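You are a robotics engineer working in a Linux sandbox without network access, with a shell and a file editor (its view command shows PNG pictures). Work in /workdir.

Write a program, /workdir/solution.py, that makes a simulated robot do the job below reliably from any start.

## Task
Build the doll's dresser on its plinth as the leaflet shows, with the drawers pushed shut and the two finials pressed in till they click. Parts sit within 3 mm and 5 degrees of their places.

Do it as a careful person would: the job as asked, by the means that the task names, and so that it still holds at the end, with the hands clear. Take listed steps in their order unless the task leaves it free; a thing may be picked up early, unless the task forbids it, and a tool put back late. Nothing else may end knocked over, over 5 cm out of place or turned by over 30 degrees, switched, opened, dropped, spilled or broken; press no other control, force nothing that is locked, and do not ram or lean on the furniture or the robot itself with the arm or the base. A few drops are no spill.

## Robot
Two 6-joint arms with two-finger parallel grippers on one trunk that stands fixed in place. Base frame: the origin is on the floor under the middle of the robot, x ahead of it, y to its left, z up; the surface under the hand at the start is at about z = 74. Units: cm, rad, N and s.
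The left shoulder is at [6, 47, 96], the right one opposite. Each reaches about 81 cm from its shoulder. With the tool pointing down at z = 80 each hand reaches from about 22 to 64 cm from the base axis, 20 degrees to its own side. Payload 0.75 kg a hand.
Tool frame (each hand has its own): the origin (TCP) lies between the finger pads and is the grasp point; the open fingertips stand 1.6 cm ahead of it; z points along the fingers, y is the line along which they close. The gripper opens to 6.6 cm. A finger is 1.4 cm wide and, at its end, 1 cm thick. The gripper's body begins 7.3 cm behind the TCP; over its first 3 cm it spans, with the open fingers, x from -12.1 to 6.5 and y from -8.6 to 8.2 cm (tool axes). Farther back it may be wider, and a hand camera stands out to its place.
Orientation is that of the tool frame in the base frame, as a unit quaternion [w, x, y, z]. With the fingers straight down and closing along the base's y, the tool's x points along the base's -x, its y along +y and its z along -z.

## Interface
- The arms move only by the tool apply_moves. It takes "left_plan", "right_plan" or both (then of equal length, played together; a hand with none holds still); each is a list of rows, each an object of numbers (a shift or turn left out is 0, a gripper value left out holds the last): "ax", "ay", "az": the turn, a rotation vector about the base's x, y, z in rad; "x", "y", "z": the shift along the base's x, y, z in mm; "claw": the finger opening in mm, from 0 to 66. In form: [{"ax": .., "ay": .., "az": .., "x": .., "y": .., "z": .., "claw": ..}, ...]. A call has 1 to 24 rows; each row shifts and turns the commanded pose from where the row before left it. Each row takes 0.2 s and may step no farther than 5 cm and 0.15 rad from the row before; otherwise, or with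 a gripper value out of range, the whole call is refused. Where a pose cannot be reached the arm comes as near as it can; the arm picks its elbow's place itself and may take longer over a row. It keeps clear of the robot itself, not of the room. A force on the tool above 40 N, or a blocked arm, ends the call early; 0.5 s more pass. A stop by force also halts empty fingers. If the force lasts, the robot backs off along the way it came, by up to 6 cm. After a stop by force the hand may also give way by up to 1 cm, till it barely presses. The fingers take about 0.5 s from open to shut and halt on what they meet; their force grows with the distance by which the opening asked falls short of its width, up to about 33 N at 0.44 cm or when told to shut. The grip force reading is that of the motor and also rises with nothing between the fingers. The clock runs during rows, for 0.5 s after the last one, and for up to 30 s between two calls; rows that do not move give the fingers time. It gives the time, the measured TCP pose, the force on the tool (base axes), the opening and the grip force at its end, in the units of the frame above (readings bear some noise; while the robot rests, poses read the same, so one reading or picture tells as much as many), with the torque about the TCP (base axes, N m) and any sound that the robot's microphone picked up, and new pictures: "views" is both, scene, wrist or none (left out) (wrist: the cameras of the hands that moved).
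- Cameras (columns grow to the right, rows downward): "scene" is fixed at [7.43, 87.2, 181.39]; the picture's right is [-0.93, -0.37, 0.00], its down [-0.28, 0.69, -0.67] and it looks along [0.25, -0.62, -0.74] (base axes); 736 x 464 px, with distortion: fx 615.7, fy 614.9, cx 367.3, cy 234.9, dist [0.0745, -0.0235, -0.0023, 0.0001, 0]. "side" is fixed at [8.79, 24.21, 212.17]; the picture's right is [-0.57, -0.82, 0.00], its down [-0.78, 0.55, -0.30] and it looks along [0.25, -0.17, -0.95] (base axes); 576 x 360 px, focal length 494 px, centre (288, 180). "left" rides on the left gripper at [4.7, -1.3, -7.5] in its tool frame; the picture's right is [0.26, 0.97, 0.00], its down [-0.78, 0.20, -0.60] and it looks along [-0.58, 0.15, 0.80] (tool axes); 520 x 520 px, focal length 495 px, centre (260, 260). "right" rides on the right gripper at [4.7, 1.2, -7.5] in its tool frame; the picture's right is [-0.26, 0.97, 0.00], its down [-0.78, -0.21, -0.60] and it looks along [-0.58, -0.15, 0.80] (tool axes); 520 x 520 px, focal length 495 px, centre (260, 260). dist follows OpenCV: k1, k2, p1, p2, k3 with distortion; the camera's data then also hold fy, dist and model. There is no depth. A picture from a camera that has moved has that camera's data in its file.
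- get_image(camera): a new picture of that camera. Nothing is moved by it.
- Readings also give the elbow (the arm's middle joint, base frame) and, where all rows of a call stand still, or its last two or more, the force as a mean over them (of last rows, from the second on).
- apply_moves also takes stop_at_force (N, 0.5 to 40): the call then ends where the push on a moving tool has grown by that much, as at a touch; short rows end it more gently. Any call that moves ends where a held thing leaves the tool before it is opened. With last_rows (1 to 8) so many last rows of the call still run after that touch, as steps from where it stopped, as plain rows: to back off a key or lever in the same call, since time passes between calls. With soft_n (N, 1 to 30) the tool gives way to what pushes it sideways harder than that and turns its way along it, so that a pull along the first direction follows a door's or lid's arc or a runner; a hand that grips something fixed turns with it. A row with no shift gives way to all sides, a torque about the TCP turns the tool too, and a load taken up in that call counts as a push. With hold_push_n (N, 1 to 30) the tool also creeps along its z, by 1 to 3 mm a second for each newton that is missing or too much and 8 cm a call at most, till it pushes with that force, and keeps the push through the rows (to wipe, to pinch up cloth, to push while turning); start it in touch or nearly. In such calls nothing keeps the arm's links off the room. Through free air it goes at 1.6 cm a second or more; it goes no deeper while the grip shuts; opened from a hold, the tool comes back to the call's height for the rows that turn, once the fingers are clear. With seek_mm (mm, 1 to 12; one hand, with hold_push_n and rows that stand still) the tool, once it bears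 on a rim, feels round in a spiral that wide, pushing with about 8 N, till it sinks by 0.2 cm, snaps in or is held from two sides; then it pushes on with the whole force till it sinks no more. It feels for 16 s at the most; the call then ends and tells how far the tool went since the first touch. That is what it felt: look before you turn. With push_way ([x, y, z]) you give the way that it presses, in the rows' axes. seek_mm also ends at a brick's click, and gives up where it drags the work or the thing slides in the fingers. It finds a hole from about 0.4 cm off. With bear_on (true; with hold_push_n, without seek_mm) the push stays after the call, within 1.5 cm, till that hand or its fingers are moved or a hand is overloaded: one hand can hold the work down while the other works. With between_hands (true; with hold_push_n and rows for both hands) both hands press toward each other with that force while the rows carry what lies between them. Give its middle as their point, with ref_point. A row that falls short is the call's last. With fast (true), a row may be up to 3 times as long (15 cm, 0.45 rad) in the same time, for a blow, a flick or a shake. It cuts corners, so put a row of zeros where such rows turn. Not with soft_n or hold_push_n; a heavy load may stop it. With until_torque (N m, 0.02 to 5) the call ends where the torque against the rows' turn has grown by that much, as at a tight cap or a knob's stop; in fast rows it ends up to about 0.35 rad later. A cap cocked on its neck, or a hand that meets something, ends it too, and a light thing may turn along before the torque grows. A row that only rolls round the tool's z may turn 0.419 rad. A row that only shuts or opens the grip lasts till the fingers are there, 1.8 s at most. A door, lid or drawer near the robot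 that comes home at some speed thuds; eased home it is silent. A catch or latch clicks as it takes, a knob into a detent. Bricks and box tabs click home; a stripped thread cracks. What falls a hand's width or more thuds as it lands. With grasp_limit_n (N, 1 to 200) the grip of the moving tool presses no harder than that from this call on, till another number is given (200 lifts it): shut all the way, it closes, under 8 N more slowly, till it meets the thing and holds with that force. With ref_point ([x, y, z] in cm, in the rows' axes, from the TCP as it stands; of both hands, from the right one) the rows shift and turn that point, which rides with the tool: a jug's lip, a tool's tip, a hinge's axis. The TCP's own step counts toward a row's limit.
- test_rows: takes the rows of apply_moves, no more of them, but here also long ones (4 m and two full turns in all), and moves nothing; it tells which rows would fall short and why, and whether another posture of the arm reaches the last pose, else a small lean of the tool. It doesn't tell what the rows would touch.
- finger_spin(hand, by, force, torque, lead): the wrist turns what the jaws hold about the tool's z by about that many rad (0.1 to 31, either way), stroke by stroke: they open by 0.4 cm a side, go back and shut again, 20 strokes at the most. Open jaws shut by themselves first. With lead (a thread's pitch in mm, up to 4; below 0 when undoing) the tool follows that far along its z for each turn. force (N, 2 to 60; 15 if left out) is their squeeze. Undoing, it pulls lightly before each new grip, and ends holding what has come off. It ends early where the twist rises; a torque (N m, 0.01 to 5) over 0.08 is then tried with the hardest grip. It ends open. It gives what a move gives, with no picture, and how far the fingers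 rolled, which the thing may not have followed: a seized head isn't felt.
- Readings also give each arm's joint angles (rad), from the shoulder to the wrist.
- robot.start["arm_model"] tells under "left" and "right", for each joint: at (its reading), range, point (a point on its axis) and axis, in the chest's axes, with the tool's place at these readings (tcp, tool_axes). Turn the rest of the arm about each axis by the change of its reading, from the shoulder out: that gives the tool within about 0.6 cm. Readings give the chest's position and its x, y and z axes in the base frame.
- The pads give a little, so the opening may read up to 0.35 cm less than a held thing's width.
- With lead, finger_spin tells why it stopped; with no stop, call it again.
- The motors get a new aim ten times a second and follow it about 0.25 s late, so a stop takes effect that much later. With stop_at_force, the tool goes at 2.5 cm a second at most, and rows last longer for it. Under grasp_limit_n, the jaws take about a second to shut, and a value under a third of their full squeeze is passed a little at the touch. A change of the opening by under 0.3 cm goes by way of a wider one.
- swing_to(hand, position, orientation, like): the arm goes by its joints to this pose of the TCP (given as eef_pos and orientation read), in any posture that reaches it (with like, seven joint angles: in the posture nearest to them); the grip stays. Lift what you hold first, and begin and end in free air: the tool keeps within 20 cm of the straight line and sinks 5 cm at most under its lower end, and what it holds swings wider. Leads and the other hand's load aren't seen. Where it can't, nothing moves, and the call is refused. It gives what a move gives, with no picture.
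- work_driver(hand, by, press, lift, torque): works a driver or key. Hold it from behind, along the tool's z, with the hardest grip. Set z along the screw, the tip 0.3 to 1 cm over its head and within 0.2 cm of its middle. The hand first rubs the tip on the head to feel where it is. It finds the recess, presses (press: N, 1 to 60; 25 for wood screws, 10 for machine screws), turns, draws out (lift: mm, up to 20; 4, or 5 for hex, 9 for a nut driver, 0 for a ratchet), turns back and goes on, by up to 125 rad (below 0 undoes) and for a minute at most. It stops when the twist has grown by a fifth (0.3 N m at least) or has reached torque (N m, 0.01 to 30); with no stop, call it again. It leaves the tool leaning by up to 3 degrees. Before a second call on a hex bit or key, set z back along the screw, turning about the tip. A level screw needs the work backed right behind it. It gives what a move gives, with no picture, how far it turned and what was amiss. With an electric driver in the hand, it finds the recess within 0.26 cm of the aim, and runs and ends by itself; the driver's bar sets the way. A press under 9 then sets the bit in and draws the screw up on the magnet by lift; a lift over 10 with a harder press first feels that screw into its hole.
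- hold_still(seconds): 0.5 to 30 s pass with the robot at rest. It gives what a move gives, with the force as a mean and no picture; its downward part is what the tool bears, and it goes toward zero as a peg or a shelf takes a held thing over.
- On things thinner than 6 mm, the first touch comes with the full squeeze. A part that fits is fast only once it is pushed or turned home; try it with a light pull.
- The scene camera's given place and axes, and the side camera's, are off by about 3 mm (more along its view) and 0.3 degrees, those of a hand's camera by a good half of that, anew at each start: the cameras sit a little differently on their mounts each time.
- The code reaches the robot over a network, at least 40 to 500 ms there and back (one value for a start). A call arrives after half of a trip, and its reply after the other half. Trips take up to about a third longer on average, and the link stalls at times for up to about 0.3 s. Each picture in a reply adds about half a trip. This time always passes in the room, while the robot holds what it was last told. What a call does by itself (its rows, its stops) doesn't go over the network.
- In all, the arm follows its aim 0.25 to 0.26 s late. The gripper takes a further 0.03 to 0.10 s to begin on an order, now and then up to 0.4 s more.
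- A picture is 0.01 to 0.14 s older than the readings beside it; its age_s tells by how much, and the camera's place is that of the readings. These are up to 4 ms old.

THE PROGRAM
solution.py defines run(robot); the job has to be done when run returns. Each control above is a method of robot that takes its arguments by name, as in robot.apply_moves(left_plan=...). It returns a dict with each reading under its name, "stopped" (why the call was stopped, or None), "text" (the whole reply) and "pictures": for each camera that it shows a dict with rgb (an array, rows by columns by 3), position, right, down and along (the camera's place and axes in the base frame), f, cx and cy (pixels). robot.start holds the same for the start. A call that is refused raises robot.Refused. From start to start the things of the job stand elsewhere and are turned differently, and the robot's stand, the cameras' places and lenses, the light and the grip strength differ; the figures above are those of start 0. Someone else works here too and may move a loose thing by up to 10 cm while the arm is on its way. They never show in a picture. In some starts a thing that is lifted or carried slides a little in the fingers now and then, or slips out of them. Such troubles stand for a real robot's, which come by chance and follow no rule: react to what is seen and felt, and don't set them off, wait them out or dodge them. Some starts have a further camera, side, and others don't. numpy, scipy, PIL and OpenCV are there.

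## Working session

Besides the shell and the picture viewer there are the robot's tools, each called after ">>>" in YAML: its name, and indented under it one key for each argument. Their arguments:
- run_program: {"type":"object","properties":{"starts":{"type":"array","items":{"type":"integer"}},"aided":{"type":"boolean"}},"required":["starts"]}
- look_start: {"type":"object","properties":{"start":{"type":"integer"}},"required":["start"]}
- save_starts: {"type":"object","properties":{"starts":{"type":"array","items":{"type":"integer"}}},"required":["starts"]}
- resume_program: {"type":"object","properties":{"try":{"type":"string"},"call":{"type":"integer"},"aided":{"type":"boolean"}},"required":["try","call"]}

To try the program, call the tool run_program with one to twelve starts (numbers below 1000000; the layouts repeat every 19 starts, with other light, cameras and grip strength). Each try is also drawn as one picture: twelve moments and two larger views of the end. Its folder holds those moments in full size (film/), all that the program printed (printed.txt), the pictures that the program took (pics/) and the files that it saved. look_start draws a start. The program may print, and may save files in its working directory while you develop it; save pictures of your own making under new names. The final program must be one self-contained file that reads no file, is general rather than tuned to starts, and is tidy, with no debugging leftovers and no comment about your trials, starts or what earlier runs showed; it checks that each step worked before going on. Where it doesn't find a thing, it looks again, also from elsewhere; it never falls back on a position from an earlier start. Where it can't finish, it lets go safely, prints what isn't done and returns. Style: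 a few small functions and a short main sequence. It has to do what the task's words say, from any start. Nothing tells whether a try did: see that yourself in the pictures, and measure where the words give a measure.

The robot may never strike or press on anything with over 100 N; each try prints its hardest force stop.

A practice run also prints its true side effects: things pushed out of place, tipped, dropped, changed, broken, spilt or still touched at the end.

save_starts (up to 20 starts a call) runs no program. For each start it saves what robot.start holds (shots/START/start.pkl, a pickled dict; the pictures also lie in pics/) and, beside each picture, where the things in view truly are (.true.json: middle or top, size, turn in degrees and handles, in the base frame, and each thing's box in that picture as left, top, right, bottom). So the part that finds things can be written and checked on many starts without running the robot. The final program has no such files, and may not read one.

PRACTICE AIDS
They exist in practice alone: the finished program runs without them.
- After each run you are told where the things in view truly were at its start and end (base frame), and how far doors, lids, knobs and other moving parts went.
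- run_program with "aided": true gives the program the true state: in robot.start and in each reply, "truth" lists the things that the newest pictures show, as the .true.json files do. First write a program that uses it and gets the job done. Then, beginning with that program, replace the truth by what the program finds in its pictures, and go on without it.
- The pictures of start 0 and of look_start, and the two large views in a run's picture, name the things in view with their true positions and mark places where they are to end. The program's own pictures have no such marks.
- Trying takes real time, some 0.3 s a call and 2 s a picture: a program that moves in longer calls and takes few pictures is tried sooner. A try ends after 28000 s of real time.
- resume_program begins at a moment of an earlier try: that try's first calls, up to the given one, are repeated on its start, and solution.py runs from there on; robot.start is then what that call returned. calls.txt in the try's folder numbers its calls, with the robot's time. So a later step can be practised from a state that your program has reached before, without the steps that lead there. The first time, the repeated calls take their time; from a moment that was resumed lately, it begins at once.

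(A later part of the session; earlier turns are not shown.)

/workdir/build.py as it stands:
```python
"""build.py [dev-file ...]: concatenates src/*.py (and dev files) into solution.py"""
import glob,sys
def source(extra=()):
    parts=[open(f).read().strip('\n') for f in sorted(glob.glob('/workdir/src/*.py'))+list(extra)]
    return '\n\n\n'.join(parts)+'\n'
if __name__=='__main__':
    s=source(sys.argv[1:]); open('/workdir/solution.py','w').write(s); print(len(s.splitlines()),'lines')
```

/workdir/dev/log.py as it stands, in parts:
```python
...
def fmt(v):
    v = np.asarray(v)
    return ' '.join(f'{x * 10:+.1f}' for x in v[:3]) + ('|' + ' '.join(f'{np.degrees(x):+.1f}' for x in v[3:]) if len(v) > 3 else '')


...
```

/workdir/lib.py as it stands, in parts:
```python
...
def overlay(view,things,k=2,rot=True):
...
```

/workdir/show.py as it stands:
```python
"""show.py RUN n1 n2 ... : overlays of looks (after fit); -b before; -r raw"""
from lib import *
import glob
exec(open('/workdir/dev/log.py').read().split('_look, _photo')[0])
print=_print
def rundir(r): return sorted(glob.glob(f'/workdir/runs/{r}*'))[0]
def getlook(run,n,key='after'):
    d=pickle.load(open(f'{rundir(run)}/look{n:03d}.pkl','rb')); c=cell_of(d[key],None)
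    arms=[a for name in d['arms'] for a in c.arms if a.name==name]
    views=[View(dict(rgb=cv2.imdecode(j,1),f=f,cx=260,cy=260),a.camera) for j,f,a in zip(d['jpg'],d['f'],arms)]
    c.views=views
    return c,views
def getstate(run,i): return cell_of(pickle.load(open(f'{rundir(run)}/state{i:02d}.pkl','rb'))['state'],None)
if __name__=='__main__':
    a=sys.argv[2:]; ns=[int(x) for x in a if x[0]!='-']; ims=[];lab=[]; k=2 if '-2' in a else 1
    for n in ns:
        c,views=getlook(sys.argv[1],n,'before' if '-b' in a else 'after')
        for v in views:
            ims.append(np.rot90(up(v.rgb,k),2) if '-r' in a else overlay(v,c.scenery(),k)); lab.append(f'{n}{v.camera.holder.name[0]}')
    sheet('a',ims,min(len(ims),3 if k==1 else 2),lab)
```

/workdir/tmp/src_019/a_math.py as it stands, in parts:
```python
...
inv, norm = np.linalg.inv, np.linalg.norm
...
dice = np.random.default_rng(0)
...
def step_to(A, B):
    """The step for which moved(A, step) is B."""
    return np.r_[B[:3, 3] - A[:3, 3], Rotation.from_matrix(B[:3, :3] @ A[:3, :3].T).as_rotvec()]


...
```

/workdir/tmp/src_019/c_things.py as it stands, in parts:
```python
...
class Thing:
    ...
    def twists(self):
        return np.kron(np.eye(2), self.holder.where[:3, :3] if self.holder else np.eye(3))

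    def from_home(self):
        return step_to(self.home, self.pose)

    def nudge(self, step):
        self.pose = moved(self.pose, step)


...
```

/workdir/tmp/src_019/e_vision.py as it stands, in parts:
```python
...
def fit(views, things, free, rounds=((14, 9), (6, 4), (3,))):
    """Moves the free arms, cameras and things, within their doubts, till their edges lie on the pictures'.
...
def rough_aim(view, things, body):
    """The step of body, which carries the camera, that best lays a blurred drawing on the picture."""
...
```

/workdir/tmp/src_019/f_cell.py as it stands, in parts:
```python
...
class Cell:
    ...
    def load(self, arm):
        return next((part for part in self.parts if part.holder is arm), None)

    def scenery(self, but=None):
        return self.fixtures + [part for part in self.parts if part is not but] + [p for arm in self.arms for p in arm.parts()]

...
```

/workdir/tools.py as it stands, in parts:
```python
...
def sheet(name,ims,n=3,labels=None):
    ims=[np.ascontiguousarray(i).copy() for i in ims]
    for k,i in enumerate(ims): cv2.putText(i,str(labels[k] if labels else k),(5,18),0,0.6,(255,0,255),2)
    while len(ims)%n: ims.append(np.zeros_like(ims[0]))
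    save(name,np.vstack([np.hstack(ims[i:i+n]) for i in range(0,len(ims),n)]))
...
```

```bash
cd /workdir && cat src/j_main.py && cat dev/log.py && cat resume.py && cat lg.sh brief.sh tmp/ml.py
```

```text
# ---------------------------------------------------------------- the job

ATTEMPTS, ROUNDS = 8, 60


def loose(cell, name):
    return [part for part in cell.parts if part.name == name and part.goal is None]


def choose(cell, step):
    """The best plan for one of the loose parts of the step's kind, or else for a thing in its way."""
    parts = cell.held or loose(cell, step.name)
    if not parts:
        raise Mishap(f"no {step.name} is to be seen")
    for askew in (False, True):
        options = [plan(cell, part, step, askew) if part.name == step.name else plan_aside(cell, part) for part in parts]
        best = min(options, key=lambda option: option.cost)
        if not np.isfinite(best.cost) and not askew and (hindrance := in_the_way(cell, parts, step)):
            best = plan_aside(cell, parts[0] if cell.held else hindrance)
        if np.isfinite(best.cost):
            return best
    raise Mishap(f"the {step.name} cannot be brought to its place as it lies")


def clear_lane(cell, step):
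    """Lays aside what lies on the mat where the fingers need room to lead a part in."""
    lane = place(step.goal, step.spot) - np.outer(range(6), step.way)
    for part in [part for part in cell.parts if part.doubt is ON_MAT and room(lane[None], 3.6, [part]) < 0]:
        aside = plan_aside(cell, part)
        if np.isfinite(aside.cost):
            pick_up(cell, part, aside.leg, way_up(part))
            lay_down(cell, part, aside.then)


def bring(cell, step):
    """Takes a loose part of the step's kind to its place, regripping it on the way as needed."""
    if not cell.held:
        survey(cell)
        clear_lane(cell, step)
    for _ in range(12):
        if not cell.held:
            survey(cell)
        _, part, leg, then = choose(cell, step)
        if not part.holder:
            pick_up(cell, part, leg, way_out(part, step))
            continue
        hold(part, leg)
        if then is None:
            fit_in(cell, part, step)
            return part
        (hand_over if isinstance(then, Leg) else lay_down)(cell, part, then)
    raise Mishap(f"the {step.name} gets no nearer")


def seat(cell, part, step):
    """Looks whether a part that was let go in its joints is home, and pushes it there if it isn't."""
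    for attempt in range(6):
        part.home = shift(*-step.way * short_of_goal(part, step)) @ step.goal
        part.doubt = WOBBLY + spread(*.25 * step.way, 0, 0, 0)
        part.pose = part.home if part.name == "finial" else part.pose
        check(cell, *cell.arms)
        if not part.clearly_seen:
            view_dresser(cell)
            if not found_in_joints(cell, part, step):
                part.expect(part.pose, ASKEW)
                cell.seek([] if refind(cell, part, []) else [part])
        if part not in cell.parts or not in_line(cell, part, step):
            raise Mishap(f"the {part.name} is not in its joints")
        home = max(still_to_go(cell, part, step), short_of_goal(part, step)) < .15
        if part.clicked or home and (part.name != "finial" or attempt > 3):
            part.home = part.goal = step.goal
            part.doubt = WOBBLY
            return
        part.home = part.pose
        press(cell, part, step, step.force + attempt * max(step.force / 2, .4))
    raise Mishap(f"the {part.name} does not go home")


def inspect(cell):
    """Looks the dresser over; a part that has come out of its place counts as loose again."""
    view_dresser(cell)
    built = [(step, cell.built(step)) for step in STEPS if cell.built(step)]
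    for step, part in built:
        if found_in_joints(cell, part, step) and short_of_goal(part, step) > .2:
            part.expect(part.pose, LET_GO)
            part.goal, part.clicked = None, False
    cell.seek([part for _, part in built if part.missed])


def put_aside(cell, part):
    aside = plan_aside(cell, part)
    if not np.isfinite(aside.cost):
        raise Mishap(f"there is no room to lay the {part.name} down")
    lay_down(cell, part, aside.then, look=False)


def make_sure_of(cell, part, step):
    """Leaves a held part in its joints, or draws it clear and looks at it; if that fails, it is laid down."""
    arm = part.holder
    if part.name == step.name and (arm.clicked or in_line(cell, part, step)):
        let_go(part)
        return
    if norm(part.where[:3, 3] - step.goal[:3, 3]) < step.gates[0] + 1:
        berth = way_out(part, step)
        arm.slide(shift(*-berth.way * berth.length) @ arm.where)
    for from_nearby in (False, True):
        if from_nearby:
            go_watched(cell, arm, [arm.where], part.where[:3, 3])
        with contextlib.suppress(Mishap):
            check_hold(cell, part)
            return
    put_aside(cell, part)


def recover(cell, step):
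    """Gets the hands clear of what they touch after a mishap, and makes sure of what they hold."""
    cell.parts = [part for part in cell.parts if not (part.holder and part.holder.opening < EMPTY)]
    for arm in [arm for arm in cell.arms if not cell.load(arm)]:
        with contextlib.suppress(Mishap):
            if room_for_arm(arm, arm.angles[None], arm.opening, cell.obstacles() + cell.held) < .8:
                back_off(arm, arm.opening)
            if cell.setbacks > 1:
                travel(cell, arm, RESTING)
    for part in cell.held:
        make_sure_of(cell, part, step)


def advance(cell):
    """Does the first step of the leaflet that is still open."""
    if cell.setbacks:
        recover(cell, cell.open_steps[0])
    if any(part.missed and part.goal is not None for part in cell.parts):
        inspect(cell)
    step = cell.open_steps[0]
    started = [part for part in loose(cell, step.name) if not part.holder and in_line(cell, part, step)]
    seat(cell, started[0] if started else bring(cell, step), step)


def set_up(robot):
    """Finds the kit by the first camera that shows it, or gives None."""
    cameras = [name for name in ("scene", "side", "left", "right") if name in robot.start["pictures"]]
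    for name in 2 * cameras:
        kit = find_kit(robot.get_image(camera=name)["pictures"][name])
        if kit is not None:
            return Cell(robot, kit)


def stand_clear(cell):
    """Lays down what is still held, and takes both hands away."""
    for _ in range(3):
        with contextlib.suppress(Mishap, cell.robot.Refused):
            if cell.open_steps:
                recover(cell, cell.open_steps[0])
            for part in cell.held:
                put_aside(cell, part)
            for arm in cell.arms:
                travel(cell, arm, RESTING)
            return


def build(cell):
    for _ in range(ROUNDS):
        try:
            if cell.open_steps:
                advance(cell)
            if not cell.open_steps:
                inspect(cell)
            cell.setbacks = 0
        except (Mishap, cell.robot.Refused) as trouble:
            print(f"Trying again: {trouble}.")
            cell.setbacks += 1
        if cell.setbacks == ATTEMPTS or not (cell.setbacks or cell.open_steps):
            return


def run(robot):
    cell = set_up(robot)
    if cell is None:
        print("Nothing is done: the kit is not to be seen.")
        return
    build(cell)
    stand_clear(cell)
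    left = ", ".join(step.name for step in cell.open_steps)
    print(f"Not done: {left}." if left else "The dresser is built.")
import pickle, time, traceback, zlib, base64
np.set_printoptions(linewidth=220, suppress=True, precision=2)
DEV = dict(calls=0, looks=0, t=0, moves=[], truth=[])


class Spy:
    def __init__(self, robot):
        self.r, self.start, self.Refused = robot, robot.start, robot.Refused

    def __getattr__(self, name):
        if name.startswith('__') or name == 'r': raise AttributeError(name)
        def call(**k):
            reply = getattr(self.r, name)(**k)
            DEV['calls'] += 1
            DEV['t'] = reply.get('t', DEV['t'])
            if reply.get('truth'): DEV['truth'] = reply['truth']
            DEV['reply'] = reply
            if True:
                extra = [l for l in reply['text'].splitlines() if (name != 'get_image' or 'heard' in l) and not l.startswith(('left_', 'right_', 'chest', 't:', 'stops so far')) and 'joints allow' not in l]
                if extra or reply['stopped']: say('   !!', name, reply['stopped'], extra, {k: v for k, v in reply.items() if 'force' in k or 'sound' in k} if reply['stopped'] else '')
            return reply
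        return call


LOG = []


def say(*a):
    line = ' '.join(map(str, (f"[{DEV['calls']} {DEV['t']:.0f}s]", *a)))
    LOG.append(line)
    with open('log.txt', 'a') as f: f.write(line + '\n')


_print = print
def print(*a, **k):
    say('PRINT', *a)
    DEV.setdefault('printed', []).append(' '.join(map(str, a)))


def fmt(v):
    v = np.asarray(v)
    return ' '.join(f'{x * 10:+.1f}' for x in v[:3]) + ('|' + ' '.join(f'{np.degrees(x):+.1f}' for x in v[3:]) if len(v) > 3 else '')


def state_of(cell):
    robot = cell.robot
    cell.robot = None
    for a in cell.arms: a.robot = None
    ids = {id(b): i for i, b in enumerate(cell.arms)}
    def thing(t): return {k: (ids[id(v)] if k == 'holder' and v is not None else v) for k, v in t.__dict__.items()}
    out = {k: ([thing(t) for t in v] if k in ('parts', 'fixtures', 'keep_off') else v) for k, v in cell.__dict__.items() if k not in ('arms', 'views')}
    out['arms'] = [{k: (thing(v) if k == 'camera' else v) for k, v in a.__dict__.items() if k != 'other'} for a in cell.arms]
    out = pickle.dumps(out)
    cell.robot = robot
    for a in cell.arms: a.robot = robot
    return out


def cell_of(data, robot):
    d = pickle.loads(data)
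    cell = Cell.__new__(Cell)
    arms = [Arm.__new__(Arm) for _ in range(2)]
    def thing(k):
        t = Thing(k['name'], k['pose']); t.__dict__.update(k)
        if t.holder is not None: t.holder = arms[t.holder]
        for D in (ON_MAT, IN_PLACE, WOBBLY, IN_HOLDER, LET_GO, GRIPPED, ASKEW):
            if t.doubt is not None and np.array_equal(D, t.doubt): t.doubt = D
        return t
    for a, k in zip(arms, d['arms']):
        a.__dict__.update(k); a.camera = thing(k['camera']); a.robot = robot
    cell.__dict__.update({k: ([thing(t) for t in v] if k in ('parts', 'fixtures', 'keep_off') else v) for k, v in d.items()})
    arms[0].other, arms[1].other = arms[::-1]
    cell.arms, cell.robot, cell.setbacks, cell.views = arms, robot, d.get('setbacks', 0), []
    return cell


def true_pose(cell, part):
    names = {'worktop': 'dresser worktop', 'red drawer': 'red doll drawer', 'blue drawer': 'blue doll drawer'}
    c = [t for t in DEV['truth'] if t['name'] == names.get(part.name, part.name)]
    if not c: return ''
    kit = cell.arms[0].kit[:3, 3]
    o = np.array([54 + 5 * round((kit[0] - 54) / 5), 7.5 + 5 * round((kit[1] - 7.5) / 5), 76.5])
    t = min(c, key=lambda t: norm(np.array(t['centre']) - o - part.where[:3, 3]))
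    return f" true-est {fmt(np.array(t['centre']) - o - part.where[:3, 3])} yaw {t['yaw'] + 90:.0f} tilt {t['tilt']}"


_look, _photo, _send, _follow = Cell.look, Cell.photo, Arm.send, Arm.follow


def look(cell, *arms):
    before, tools, poses = state_of(cell), [a.where for a in arms], {id(p): p.pose for p in cell.parts}
    t0 = time.process_time()
    _look(cell, *arms)
    views = cell.views
    DEV['looks'] += 1
    pickle.dump(dict(truth=DEV['truth'], calls=DEV['calls'], before=before, after=state_of(cell), arms=[a.name for a in arms], f=[v.f for v in views],
                     jpg=[cv2.imencode('.jpg', v.rgb, [cv2.IMWRITE_JPEG_QUALITY, 95, cv2.IMWRITE_JPEG_SAMPLING_FACTOR, cv2.IMWRITE_JPEG_SAMPLING_FACTOR_444])[1] for v in views]), open(f"look{DEV['looks']:03d}.pkl", 'wb'))
    everything = cell.parts + cell.fixtures
    say(f" look{DEV['looks']}", *[f'{a.name[0]} {fmt(step_to(T, a.where))}' for a, T in zip(arms, tools)],
        f"all {sum(p.edges_found for p in everything):.0f}/{sum(p.edges_in_view for p in everything):.0f}",
        *[f'MISSED {p.name} {p.edges_found:.0f}/{p.edges_in_view:.0f}' for p in cell.parts if p.missed])
    p = DEV.get('part')
    if p in cell.parts:
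        step = DEV.get('step')
        togo = f" togo {still_to_go(cell, p, step):.2f} off {fmt(step_to(step.goal, p.where))}" if step and mates(cell, step) and norm(p.where[:3, 3] - step.goal[:3, 3]) < step.gates[0] + 2 else f" at {p.where[:3, 3]} {np.degrees(step_to(np.eye(4), p.where)[3:]).round(1)}"
        say(f"     {p.name} {p.edges_found:.0f}/{p.edges_in_view:.0f}{togo} changed {fmt(step_to(poses[id(p)], p.pose))}" + true_pose(cell, p))
        for m in cell.parts:
            if m.goal is not None and norm(m.from_home() * (1, 1, 1, 6, 6, 6)) > .17: say(f"        mate {m.name} {m.goal[:3, 3]} {m.edges_found:.0f}/{m.edges_in_view:.0f} off {fmt(m.from_home())}" + true_pose(cell, m))
    DEV['moves'].append(('look', [(a.name, a.reading, a.error, a.doubt) for a in arms]))


def follow(arm, path, force=None, opening=None, **k):
    start, trim = arm.angles, arm.trim
    _follow(arm, path, force, opening, **k)
    reply = DEV['reply']
    DEV['moves'].append(('move', arm.name, start, np.array(path), arm.order, arm.reading, arm.error, force, trim, DEV.get('phase'), reply[arm.name + '_ft_force']))
    if DEV.get('loud', 1) and DEV.get('phase') != 'travel':
        say(f"       {arm.name[0]} move {fmt(step_to(arm.tool(start), arm.tool(path[-1]))[:3])} miss {fmt(step_to(arm.tool(path[-1]), arm.where))} F {reply[arm.name + '_ft_force']} open {arm.opening}/{reply[arm.name + '_grip_force']}", '' if force is None or not force.any() else f'push {norm(force)}')
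    return reply


Cell.look, Arm.follow = look, follow


def traced(name, show=lambda *a, **k: ''):
    inner = globals()[name]
    def outer(*a, **k):
        phase, DEV['phase'] = DEV.get('phase'), name
        for x in a:
            if isinstance(x, Thing): DEV['part'] = x
        if show: say(name, show(*a, **k))
        try:
            return inner(*a, **k)
        except Mishap as e:
            say('   MISHAP in', name, e)
            raise
        finally:
            DEV['phase'] = phase
    globals()[name] = outer


def leg_text(leg):
    return f"{leg.arm.name} w{leg.width} at {place(leg.tool, PAD).round(1)} z{leg.tool[:3, 2].round(2)} cam{leg.tool[:3, 0].round(1)}"


traced('travel', None)
traced('take', lambda c, p, l, *_: f'{p.name} at {p.where[:3, 3]} {leg_text(l)}')
traced('fit_in', lambda c, p, s: f'{p.name} to {s.goal[:3, 3]}')
traced('hand_over')
traced('lay_down', lambda c, p, b, **k: f'{b.pose[:3, 3]} {b.pose[:3, :3].round(1).tolist()}')
traced('let_go')
traced('pass_gate', lambda c, p, s, g: f'{g}')
traced('put_aside')
traced('look_down_on', lambda c, x, y: f'{x} {y}')
traced('press', lambda c, p, s, f: f'{p.name} {f}')
traced('seat')
traced('recover')
traced('inspect')
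traced('view_dresser')
traced('stand_clear')
_advance, _refind, _search = advance, refind, Cell.search


def advance(cell):
    step = cell.open_steps[0]
    index = [s is step for s in STEPS].index(True)
    if index != DEV.get('index'):
        pickle.dump(dict(state=state_of(cell), calls=DEV['calls'], index=index), open(f'state{index:02d}.pkl', 'wb'))
        say(f'=== STEP {index} {step.name}')
    DEV['step'], DEV['index'] = step, index
    try:
        return _advance(cell)
    finally:
        pickle.dump(DEV['moves'], open('moves.pkl', 'wb'))


def refind(cell, part, guesses):
    before = part.pose, part.edges_found, part.edges_in_view
    seen = _refind(cell, part, guesses)
    if part.pose is not before[0]: say(f'     REFOUND {part.name} {before[1]:.0f}/{before[2]:.0f} -> {part.edges_found:.0f}/{part.edges_in_view:.0f} by {fmt(step_to(before[0], part.pose))}' + true_pose(cell, part))
    return seen


def search(cell, view):
    lost, old = cell.lost, list(cell.parts)
    _search(cell, view)
    if lost: say('     search', lost, '->', [f'{p.name} {p.where[:3, 3]} {np.degrees(step_to(np.eye(4), p.where)[3:]).round()}{true_pose(cell, p)}' for p in cell.parts if p not in old])


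Cell.search = search
_run = run


def run(robot):
    t0 = time.time()
    try:
        globals().get('dev_run', _run)(Spy(robot))
    except Exception:
        print(traceback.format_exc()[-900:])
    pickle.dump(DEV['moves'], open('moves.pkl', 'wb'))
    say('real', round(time.time() - t0), 'cpu', round(time.process_time()))
    _print(LOG[-1], 'step', DEV.get('index'), '|', ' | '.join(DEV.get('printed', []))[-500:])
"""resume.py RUN:INDEX [RUN:INDEX ...] [steps=a,b,c] : builds a solution that goes on from saved states"""
import sys,glob,pickle,base64,zlib,os
states={}; steps=None; extra=[]
for a in sys.argv[1:]:
    if a.startswith('steps='): steps=eval(a[6:]+','); continue
    if a.endswith('.py'): extra.append(a); continue
    r,i=a.split(':'); d=sorted(glob.glob(f'runs/{r}*'))[0]
    st=pickle.load(open(f'{d}/state{int(i):02d}.pkl','rb'))
    print(os.path.basename(d),'call',st['calls'])
    states[a]=(st['calls'],st['index'],base64.b64encode(zlib.compress(st['state'])).decode())
open('dev/x.py','w').write(f'''STATES = {states!r}
def dev_run(robot):
    options = [(cell_of(zlib.decompress(base64.b64decode(data)), robot), calls, index) for calls, index, data in STATES.values()]
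    cell, DEV['calls'], index = min(options, key=lambda o: sum(norm(a.reading - np.delete(robot.start[a.name + '_joint angles'], 2)) for a in o[0].arms))
    if 'dev_go' in globals(): return dev_go(cell, index)
    if {steps!r}: STEPS[:] = STEPS[:index] + [STEPS[k] for k in {steps!r}]
    build(cell)
    stand_clear(cell)
    print('left', [step.name for step in cell.open_steps])
''')
os.system('python3 build.py dev/log.py dev/x.py '+' '.join(extra))
#!/bin/bash
# lg.sh RUN_START fromstep [lines] [width]
awk -v s="=== STEP $2 " 'index($0,s){f=1} f' runs/$1*/log.txt | grep -v 'joints allow' | head -${3:-60} | cut -c1-${4:-190} | sed -E 's/ +/ /g'
#!/bin/bash
# brief.sh RUN fromstep tostep [lines] [regex]
awk -v s="=== STEP $2 " -v e="=== STEP $3 " 'index($0,s){f=1} index($0,e){f=0} f' runs/$1*/log.txt | grep -v 'joints allow' | grep -E "${5:-take|togo|mate |MISHAP|let_go|press|REFOUND|!!|lay_down|hand_over|view_d|search}" | head -${4:-30} | sed -E 's/ +/ /g; s/changed [^t]*//; s/drawer shelf/ds/; s/cupboard side/cs/; s/plate shelf/ps/; s/rack side/rs/; s/^\[([0-9]+) [0-9]+s\]/\1/; s/true-est/T/; s/; the commanded.*//' | cut -c1-${W:-125}
"""ml.py [-r|-2|-b] run:look[l|r] ..."""
import sys,re; sys.path.insert(0,'/workdir')
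from show import *
ims=[];lab=[]; k=2 if '-2' in sys.argv else 1
for a in [x for x in sys.argv[1:] if x[0]!='-']:
    run,n=a.split(':'); which=n.lstrip('0123456789'); n=int(n.rstrip('lr'))
    c,views=getlook(run,n,'before' if '-b' in sys.argv or '-s' in sys.argv else 'after')
    if '-s' in sys.argv: c.study(views)
    for v in views:
        if which and v.camera.holder.name[0]!=which: continue
        ims.append(np.rot90(up(v.rgb,k),2) if '-r' in sys.argv else overlay(v,c.scenery(),k)); lab.append(f'{run[-2:]}:{n}{v.camera.holder.name[0]}')
sheet('a',ims,min(len(ims),3 if k==1 else 2),lab)
```

```bash
cd /workdir && python3 tmp/ml.py 019_start42:78 019_start55:88 && ./lg.sh 019_start42 12 30 170
```

```text
[418 1049s] === STEP 12 plate shelf
[418 1049s] take plate shelf at [-17.5 -18.2 1.1] right w2.4 at [ 0. -4.8 0. ] z[ 0. 0.1 -0.99] cam[ 0. -1. -0.1]
[421 1061s] look75 r +0.3 -0.4 +0.8|+0.1 +0.1 -0.2 all 636/655
[421 1061s] plate shelf 224/232 at [-17.53 -18.19 1.1 ] [ 0. 0. -0.] changed -0.3 +0.1 -0.0|+0.0 +0.0 -0.0 true-est +0.3 -0.1 +0.0 yaw 0 tilt 0
[422 1065s] r move -1.1 +2.6 -21.3 miss +0.1 -0.3 +0.6|-0.0 +0.2 -0.1 F [-0.9, -1.8, 2.6] open 3.4/0.0 
[423 1067s] r move -0.1 +1.8 -15.5 miss -0.4 -2.0 -1.2|-0.3 +0.5 -0.3 F [-4.3, -6.9, 2.6] open 3.4/0.1 
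[425 1072s] r move +0.0 -0.0 +27.0 miss -1.2 -0.2 -1.3|-0.0 +0.4 +0.2 F [-0.2, -0.4, -5.4] open 2.27/22.9 
[425 1072s] hand_over 
[428 1082s] look76 r -0.4 +0.0 -0.5|-0.3 +0.1 -0.0 all 217/237
[428 1082s] plate shelf 108/125 at [-15.4 -11.43 9.22] [ 23.4 71.5 -46.3] changed -0.3 +0.2 -1.1|+0.2 -1.3 -0.1 true-est +2.0 +0.3 -0.2 yaw -47 tilt 73
[428 1082s] take plate shelf at [-15.4 -11.43 9.22] left w0.6 at [-0.9 1.5 0. ] z[1. 0. 0.] cam[ 0. -1. 0.]
[431 1088s] look77 l -0.1 +2.0 -0.9|+0.2 +0.1 +0.0 r -0.2 +0.2 -0.2|-0.0 -0.1 -0.1 all 1041/1093
[431 1088s] plate shelf 249/255 at [-15.18 -11.28 9.2 ] [ 22.6 71.5 -45.9] changed -1.9 -0.0 -0.1|+0.3 +1.0 +0.1 true-est +0.8 -1.2 +0.0 yaw -47 tilt 73
[432 1092s] l move +1.7 -6.1 -18.4 miss +1.2 +1.2 -1.4|+0.2 +0.1 +0.0 F [-4.6, 5.1, 1.2] open 1.6/0.0 
[433 1095s] l move -1.2 -1.2 +1.4 miss +1.1 +0.1 -0.9|+0.1 -0.1 +0.1 F [-4.6, 6.4, 0.3] open 1.6/0.0 
[434 1097s] l move +1.1 -5.2 -13.2 miss +1.7 -1.2 +1.9|-0.2 -0.4 +0.1 F [-4.0, 4.7, 2.3] open 1.6/0.0 
[437 1103s] r move +7.3 -8.8 +3.6 miss -0.3 +0.2 -0.5|-0.2 -0.2 +0.1 F [7.9, 9.0, -6.5] open 3.42/0.0 
[438 1106s] r move +14.0 -16.8 +7.1 miss -0.6 +0.4 -0.6|+0.1 +0.0 -0.0 F [9.5, 9.5, -6.0] open 3.42/0.1 
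[438 1106s] fit_in plate shelf to [ 0.8 0. 12.15]
[445 1132s] look78 l +2.1 +0.4 +9.2|-0.1 -1.7 +0.4 r -0.2 +0.0 +0.5|+0.2 -0.1 +0.1 all 315/449 MISSED plate shelf 13/63
[445 1132s] plate shelf 13/63 togo 3.45 off -34.1 +1.1 +7.8|+0.8 -1.9 -0.9 changed +0.1 +0.0 +1.0|+0.5 +1.2 +0.0 true-est +0.1 -0.1 -9.3 yaw 0 tilt 1
[445 1132s] REFOUND plate shelf 13/63 -> 45/73 by +4.6 +0.6 +6.6|+0.6 -0.1 -0.4 true-est -6.5 +4.4 -8.8 yaw 0 tilt 1
[445 1132s] MISHAP in fit_in the plate shelf has shifted in the fingers
[445 1132s] PRINT Trying again: the plate shelf has shifted in the fingers.
[445 1132s] recover 
[446 1141s] l move +0.0 -0.0 +22.0 miss +0.9 -0.0 -1.0|+0.3 +0.5 +0.2 F [4.2, -5.4, -8.4] open 0.49/22.1 
[448 1141s] look79 l +0.1 -0.3 -0.3|+0.1 +0.2 +0.0 r -0.0 +0.2 +0.1|+0.0 +0.1 -0.0 all 283/344
[448 1141s] plate shelf 37/47 togo 2.77 off -26.2 -3.8 +27.5|+1.2 -1.7 +1.6 changed +0.2 +0.0 +0.2|-0.1 -2.3 +0.3 true-est -6.8 +3.8 -8.0 yaw 0 tilt 1
[448 1141s] fit_in plate shelf to [ 0.8 0. 12.15]
[452 1148s] look80 l +0.3 -0.5 -0.3|+0.1 +0.0 +0.1 r -0.3 +0.3 +0.1|-0.1 -0.0 +0.0 all 582/873
```

View /workdir/tmp/a.png

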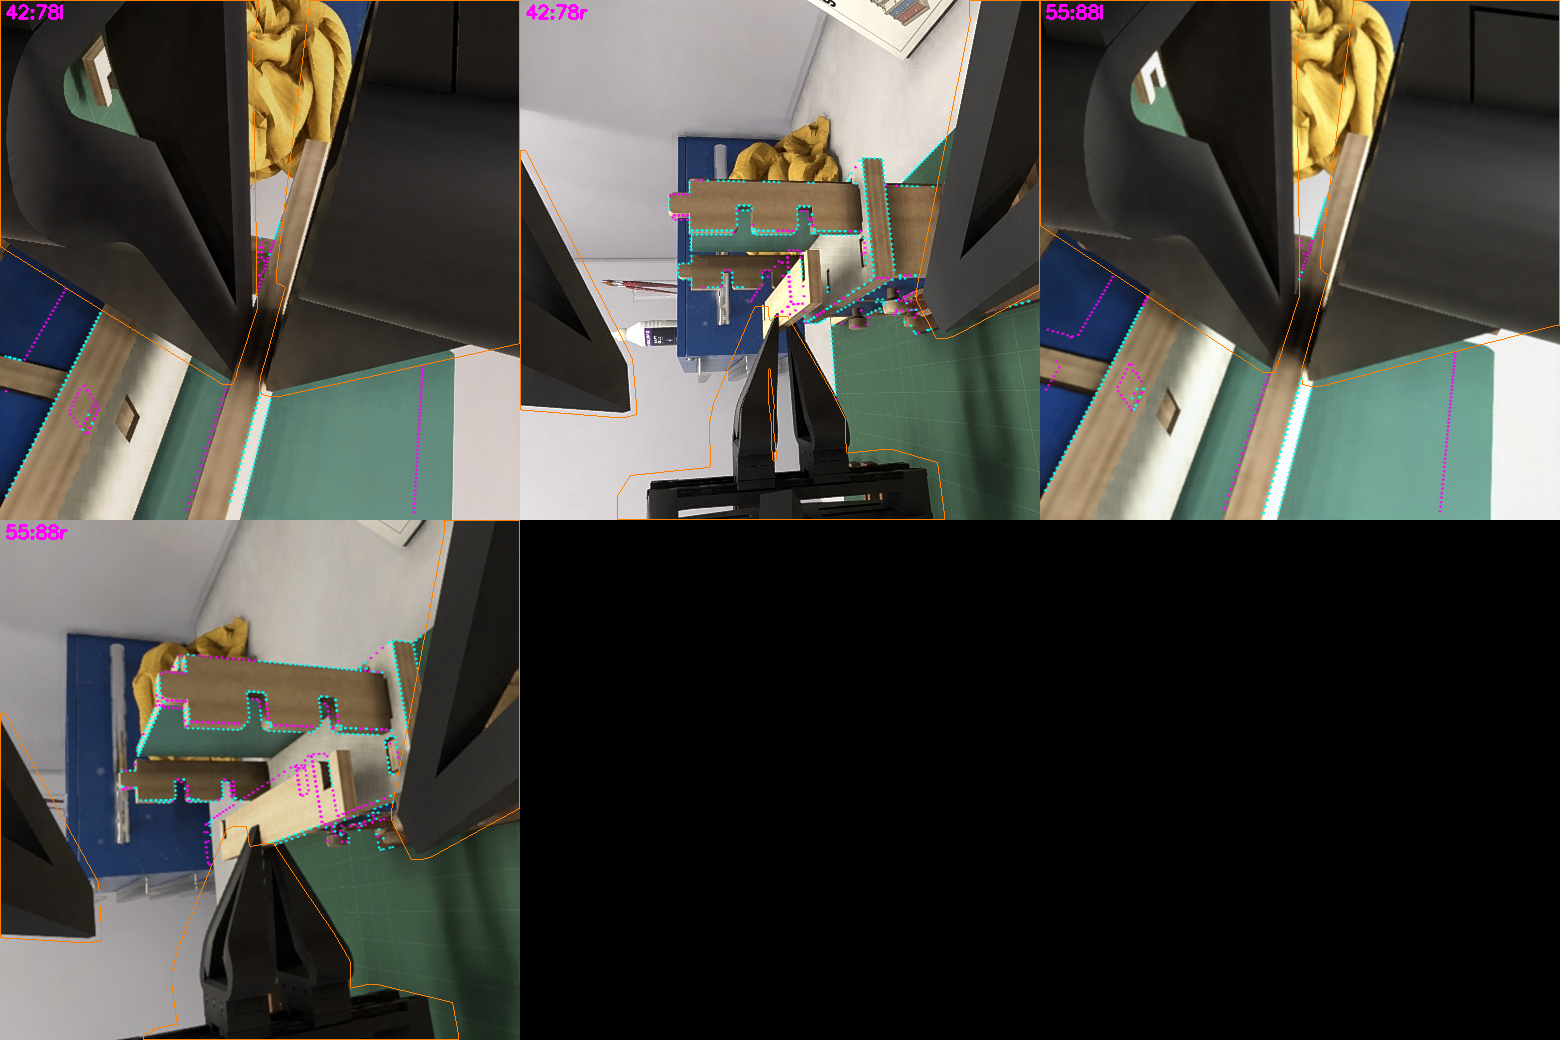

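```bash
cd /workdir && python3 tmp/ml.py -b 019_start42:78 019_start55:88l && cat show.py tmp/t52.py && cat > tmp/t70.py <<'E'
import sys; sys.path.insert(0,'/workdir')
from show import *
import show
run,n=sys.argv[1].split(':')
c,views=getlook(run,int(n),'before')
v=views[0]; arm=v.camera.holder; things=c.scenery(); T0=arm.where
steps=[rough_aim(v,things,arm),np.zeros(9),*dice.multivariate_normal(np.zeros(9),1.5*arm.doubt,10)]
print('sd',np.sqrt(np.diag(arm.twists()@arm.doubt@arm.twists().T)))
for error in arm.error+np.array(steps):
    arm.nudge(error-arm.error); s=fmt(step_to(T0,arm.where))
    fit([v],things,[arm],((14,8),(4,3)))
    found,in_view=np.sum([(t.edges_found,t.edges_in_view) for t in things if t.holder is not arm],0)
    print(s,'->',fmt(step_to(T0,arm.where)),round(found),round(in_view),round(arm.from_home()@inv(arm.doubt)@arm.from_home(),1))
E
python3 tmp/t70.py 019_start42:78
```

```text
"""show.py RUN n1 n2 ... : overlays of looks (after fit); -b before; -r raw"""
from lib import *
import glob
exec(open('/workdir/dev/log.py').read().split('_look, _photo')[0])
print=_print
def rundir(r): return sorted(glob.glob(f'/workdir/runs/{r}*'))[0]
def getlook(run,n,key='after'):
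    d=pickle.load(open(f'{rundir(run)}/look{n:03d}.pkl','rb')); c=cell_of(d[key],None)
    arms=[a for name in d['arms'] for a in c.arms if a.name==name]
    views=[View(dict(rgb=cv2.imdecode(j,1),f=f,cx=260,cy=260),a.camera) for j,f,a in zip(d['jpg'],d['f'],arms)]
    c.views=views
    return c,views
def getstate(run,i): return cell_of(pickle.load(open(f'{rundir(run)}/state{i:02d}.pkl','rb'))['state'],None)
if __name__=='__main__':
    a=sys.argv[2:]; ns=[int(x) for x in a if x[0]!='-']; ims=[];lab=[]; k=2 if '-2' in a else 1
    for n in ns:
        c,views=getlook(sys.argv[1],n,'before' if '-b' in a else 'after')
        for v in views:
            ims.append(np.rot90(up(v.rgb,k),2) if '-r' in a else overlay(v,c.scenery(),k)); lab.append(f'{n}{v.camera.holder.name[0]}')
    sheet('a',ims,min(len(ims),3 if k==1 else 2),lab)
"""t52.py RUNGLOB stride: re-study looks; compare per-view hit ratios and the pose changes with the logged result"""
import os,sys; os.environ['OMP_NUM_THREADS']='1'; os.environ['OPENBLAS_NUM_THREADS']='1'; sys.path.insert(0,'/workdir')
from show import *
cv2.setNumThreads(1)
def score(c,v):
    th=c.scenery(); e=visible_edges(v,th); t,w=match(v,th,e,3); m=((t-v.project(edge_points(th,e)))*e.normal).sum(1)
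    return (e.clarity*((abs(m)<1.3)&(w>.05))).sum(),e.clarity.sum()
def fix(c):
    for p in c.parts:
        if p.name=='finial' and not p.holder and abs(p.home[0,3]-4.45)<.1: p.expect(shift(6,-30.8,1.8),IN_HOLDER)
def one(f):
    run=f.split('/')[-2]; n=int(f[-7:-4]); c0,v0=getlook(run,n); c,v=getlook(run,n,'before'); fix(c); fix(c0); t=time.time(); c.study(v); t=time.time()-t
    return [(run[-2:],n,a.camera.holder.name[0],*score(c0,a),*score(c,b),norm(step_to(a.camera.holder.where,b.camera.holder.where)[:3]),t) for a,b in zip(v0,v)]
if __name__=='__main__':
    fs=sorted(glob.glob(f'/workdir/runs/{sys.argv[1]}*/look*.pkl'))[::int(sys.argv[2])]
    with multiprocessing.Pool(2) as P: R=[r for o in P.map(one,fs,4) for r in o]
    A=np.array([r[3:] for r in R]); print(len(R),'time',A[:,-1].mean(),A[:,-1].max(),'old',np.histogram(A[:,0]/(A[:,1]+1e-6),np.arange(0,1.01,.1))[0],'new',np.histogram(A[:,2]/(A[:,3]+1e-6),np.arange(0,1.01,.1))[0])
    for r in R:
        if r[7]>.2 or abs(r[3]/(r[4]+1)-r[5]/(r[6]+1))>.1: print(r[0],r[1],r[2],f'{r[3]:.0f}/{r[4]:.0f} -> {r[5]:.0f}/{r[6]:.0f} moved {r[7]:.2f}')
sd [0.31 0.56 0.65 0.02 0.02 0.02]
+0.2 -1.2 +1.6|+0.1 -0.3 -0.2 -> +0.6 -0.2 +1.0|-0.2 -0.3 +0.2 98 176 0.1
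+0.0 +0.0 +0.0|+0.0 +0.0 +0.0 -> +0.6 -0.2 +1.0|-0.2 -0.3 +0.2 97 176 0.1
-2.0 +4.2 -5.3|+1.2 +1.1 -0.6 -> -1.2 +0.7 -4.9|+0.5 +0.9 -0.2 26 197 0.6
+4.2 +7.0 -7.0|-0.2 +2.0 +2.2 -> -1.3 +3.0 -4.9|+0.5 +0.9 +0.3 21 203 0.8
-1.9 -1.9 +2.6|-0.7 -0.6 -0.9 -> +0.6 -0.1 +0.9|-0.2 -0.3 +0.1 103 184 0.1
-0.7 +2.4 -4.3|+0.7 +0.9 +0.2 -> -0.7 -1.0 -5.1|+0.3 +0.9 -0.5 42 197 0.8
-3.7 -9.6 -1.0|+0.4 -0.3 -3.5 -> -5.2 -7.0 -0.9|+0.5 -0.3 -1.7 53 199 4.6
+2.2 -10.3 +11.0|-0.9 -3.3 +0.1 -> +2.1 -5.7 +9.2|-0.8 -1.6 -0.6 89 158 2.6
-1.2 -13.7 +4.1|-3.1 -0.4 -1.4 -> +0.5 -0.2 +1.1|-0.2 -0.2 +0.0 87 169 0.0
+3.1 -10.4 +8.4|-1.2 -3.6 -0.4 -> +2.6 -4.4 +9.0|-0.7 -1.6 -0.4 89 153 2.4
-3.7 +2.5 -17.2|+4.3 +3.7 -1.2 -> -2.4 +2.5 -11.4|+0.6 +2.1 -0.0 4 245 3.2
-4.7 -0.5 +5.5|+1.2 -0.7 -0.3 -> +0.5 -0.2 +1.0|-0.2 -0.3 +0.2 97 173 0.1
```

View /workdir/tmp/a.png

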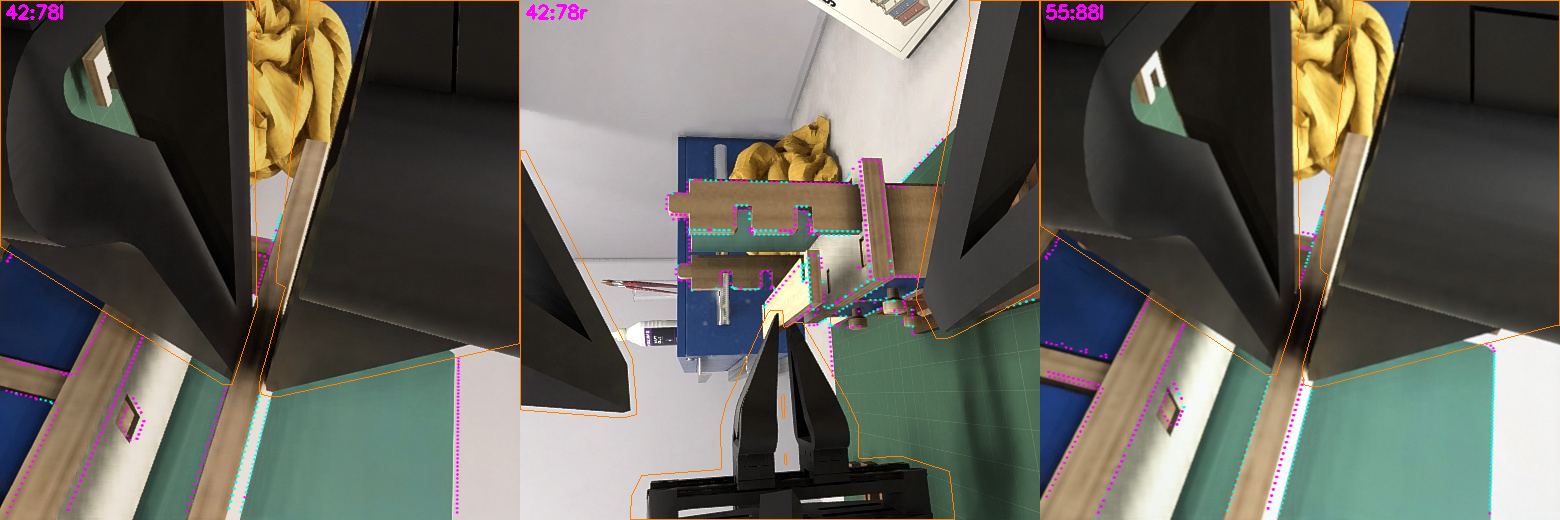

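```bash
cd /workdir && cat lib.py | head -40; cat > tmp/t71.py <<'E'
import sys; sys.path.insert(0,'/workdir')
from show import *
ims=[]
for a in sys.argv[1:]:
    run,n=a.split(':')
    c,views=getlook(run,int(n),'before')
    v=views[0]; arm=v.camera.holder; things=c.scenery()
    fit([v],things,[arm],((14,8),(4,3)))
    print([(t.name,round(t.edges_found),round(t.edges_in_view)) for t in things if t.edges_in_view>1])
    ims.append(overlay(v,things,2)[:, :])
sheet('a',ims,len(ims),sys.argv[1:])
E
python3 tmp/t71.py 019_start42:78
```

```text
import build as _b
open('/workdir/tmp/_lib.py','w').write(_b.source())
exec(compile(_b.source(),'/workdir/tmp/_lib.py','exec'))
from tools import load,truth,save,sheet,hcat,up
import pickle,time,sys
np.set_printoptions(linewidth=200,suppress=True,precision=2)
OFF={0:(0,0),8:(0,0),11:(0,0),1:(-5,0),3:(0,5),15:(0,5),17:(0,5),4:(-5,10),6:(5,10),7:(0,-5),16:(0,-5),18:(5,0)}
def origin(s):
    o=OFF.get(s%19,(-5,-5)); return np.array([54+o[0],7.5+o[1],76.5])
class Fake:
    class Refused(Exception): pass
    def __init__(s,start): s.start=start
def overlay(view,things,k=2,rot=True):
    e=visible_edges(view,things); t,w=match(view,things,e,3); at=view.project(edge_points(things,e))
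    im=cv2.resize(view.rgb,None,fx=k,fy=k,interpolation=cv2.INTER_CUBIC)
    for u,o,w in zip(at,norm(t-at,axis=1),w):
        cv2.circle(im,tuple(np.round(((u+.5)*k-.5)*8).astype(int).tolist()),8 if k>1 else 5,(0,255,255) if o<1 and w>.05 else (255,0,255),-1,cv2.LINE_AA,3)
    h=cv2.resize(draw(view,things).hidden.astype(np.uint8),None,fx=k,fy=k,interpolation=cv2.INTER_NEAREST)
    cv2.drawContours(im,cv2.findContours(h,cv2.RETR_LIST,cv2.CHAIN_APPROX_NONE)[0],-1,(255,128,0),1)
    return np.rot90(im,2) if rot else im
[('worktop', 65, 137), ('back panel', 5, 5), ('cupboard side', 9, 16), ('plate shelf', 9, 33), ('blue drawer', 6, 6), ('blue drawer', 12, 12)]
```

View /workdir/tmp/a.png

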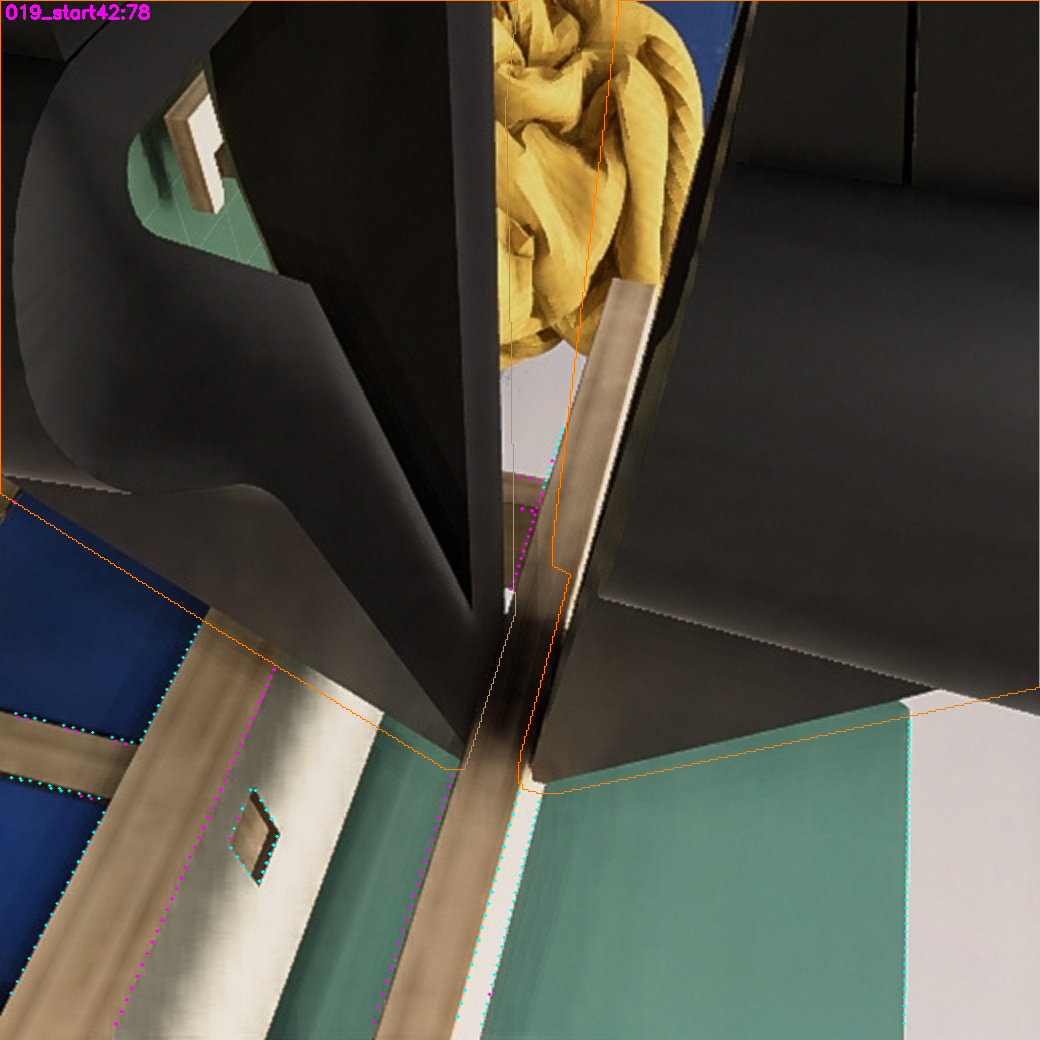

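```bash
cd /workdir && ls shots | head -30; python3 - <<'E'
import json,glob
f=sorted(glob.glob('shots/0/pics/*.true.json'))[0]
d=json.load(open(f))
for t in (d if isinstance(d,list) else d['things'] if 'things' in d else d.values()): print(t)
E
```

```text
0
1
10
11
12
13
14
15
16
17
18
2
3
4
5
6
7
8
9
{'name': 'cupboard side', 'centre': [37.7, 20.0, 81.1], 'size': [0.6, 4.5, 8.8], 'yaw': -90.0, 'tilt': 0, 'foot_top_z': [76.7, 85.5], 'box': [334, 153, 374, 246]}
{'name': 'cupboard side', 'centre': [37.7, 24.7, 81.1], 'size': [0.6, 4.5, 8.8], 'yaw': -90.0, 'tilt': 0, 'foot_top_z': [76.7, 85.5], 'box': [386, 164, 422, 247]}
{'name': 'cupboard side', 'centre': [37.7, 29.4, 81.1], 'size': [0.6, 4.5, 8.8], 'yaw': -90.0, 'tilt': 0, 'foot_top_z': [76.7, 85.5], 'box': [448, 175, 500, 223]}
{'name': 'drawer shelf', 'centre': [50.5, -10.7, 77.6], 'size': [14.2, 4.5, 0.6], 'yaw': -90.0, 'tilt': 0, 'foot_top_z': [77.3, 77.9], 'box': [20, 235, 55, 281]}
{'name': 'dresser worktop', 'centre': [59.2, -10.7, 77.8], 'size': [14.6, 5.8, 1.0], 'yaw': -90.0, 'tilt': 0, 'foot_top_z': [77.3, 78.3], 'box': [0, 300, 58, 358]}
{'name': 'back panel', 'centre': [60.8, 33.0, 85.0], 'size': [11.0, 0.5, 17.0], 'yaw': -90.0, 'tilt': 0, 'foot_top_z': [76.5, 93.4], 'box': [349, 390, 458, 520]}
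{'name': 'red doll drawer', 'centre': [44.5, 11.7, 78.0], 'size': [5.5, 5.8, 3.1], 'yaw': -108.0, 'tilt': 0, 'foot_top_z': [76.5, 79.6], 'box': [189, 198, 268, 279]}
{'name': 'red doll drawer', 'centre': [46.3, 29.0, 78.0], 'size': [5.5, 5.8, 3.1], 'yaw': -63.0, 'tilt': 0, 'foot_top_z': [76.5, 79.6], 'box': [376, 255, 418, 321]}
{'name': 'blue doll drawer', 'centre': [45.5, -23.3, 78.0], 'size': [5.5, 5.8, 3.1], 'yaw': -90.0, 'tilt': 0, 'foot_top_z': [76.5, 79.6]}
{'name': 'blue doll drawer', 'centre': [36.5, -23.3, 78.0], 'size': [5.5, 5.8, 3.1], 'yaw': -90.0, 'tilt': 0, 'foot_top_z': [76.5, 79.6]}
{'name': 'rack side', 'centre': [37.4, 34.5, 81.6], 'size': [0.6, 2.4, 9.8], 'yaw': -90.0, 'tilt': 0, 'foot_top_z': [76.7, 86.5], 'box': [498, 194, 520, 234]}
{'name': 'rack side', 'centre': [37.4, 39.0, 81.6], 'size': [0.6, 2.4, 9.8], 'yaw': -90.0, 'tilt': 0, 'foot_top_z': [76.7, 86.5]}
{'name': 'plate shelf', 'centre': [36.5, -10.7, 77.6], 'size': [14.2, 2.4, 0.6], 'yaw': -90.0, 'tilt': 0, 'foot_top_z': [77.3, 77.9], 'box': [0, 80, 52, 104]}
{'name': 'plate shelf', 'centre': [54.9, 29.0, 77.6], 'size': [14.2, 2.4, 0.6], 'yaw': -90.0, 'tilt': 0, 'foot_top_z': [77.3, 77.9], 'box': [309, 326, 427, 365]}
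{'name': 'cornice', 'centre': [43.0, -10.7, 77.8], 'size': [14.6, 3.7, 1.0], 'yaw': -90.0, 'tilt': 0, 'foot_top_z': [77.3, 78.3]}
{'name': 'finial', 'centre': [54.5, -23.3, 78.3], 'size': [1.4, 1.4, 3.2], 'yaw': -90.0, 'tilt': 0, 'foot_top_z': [76.7, 79.9]}
```

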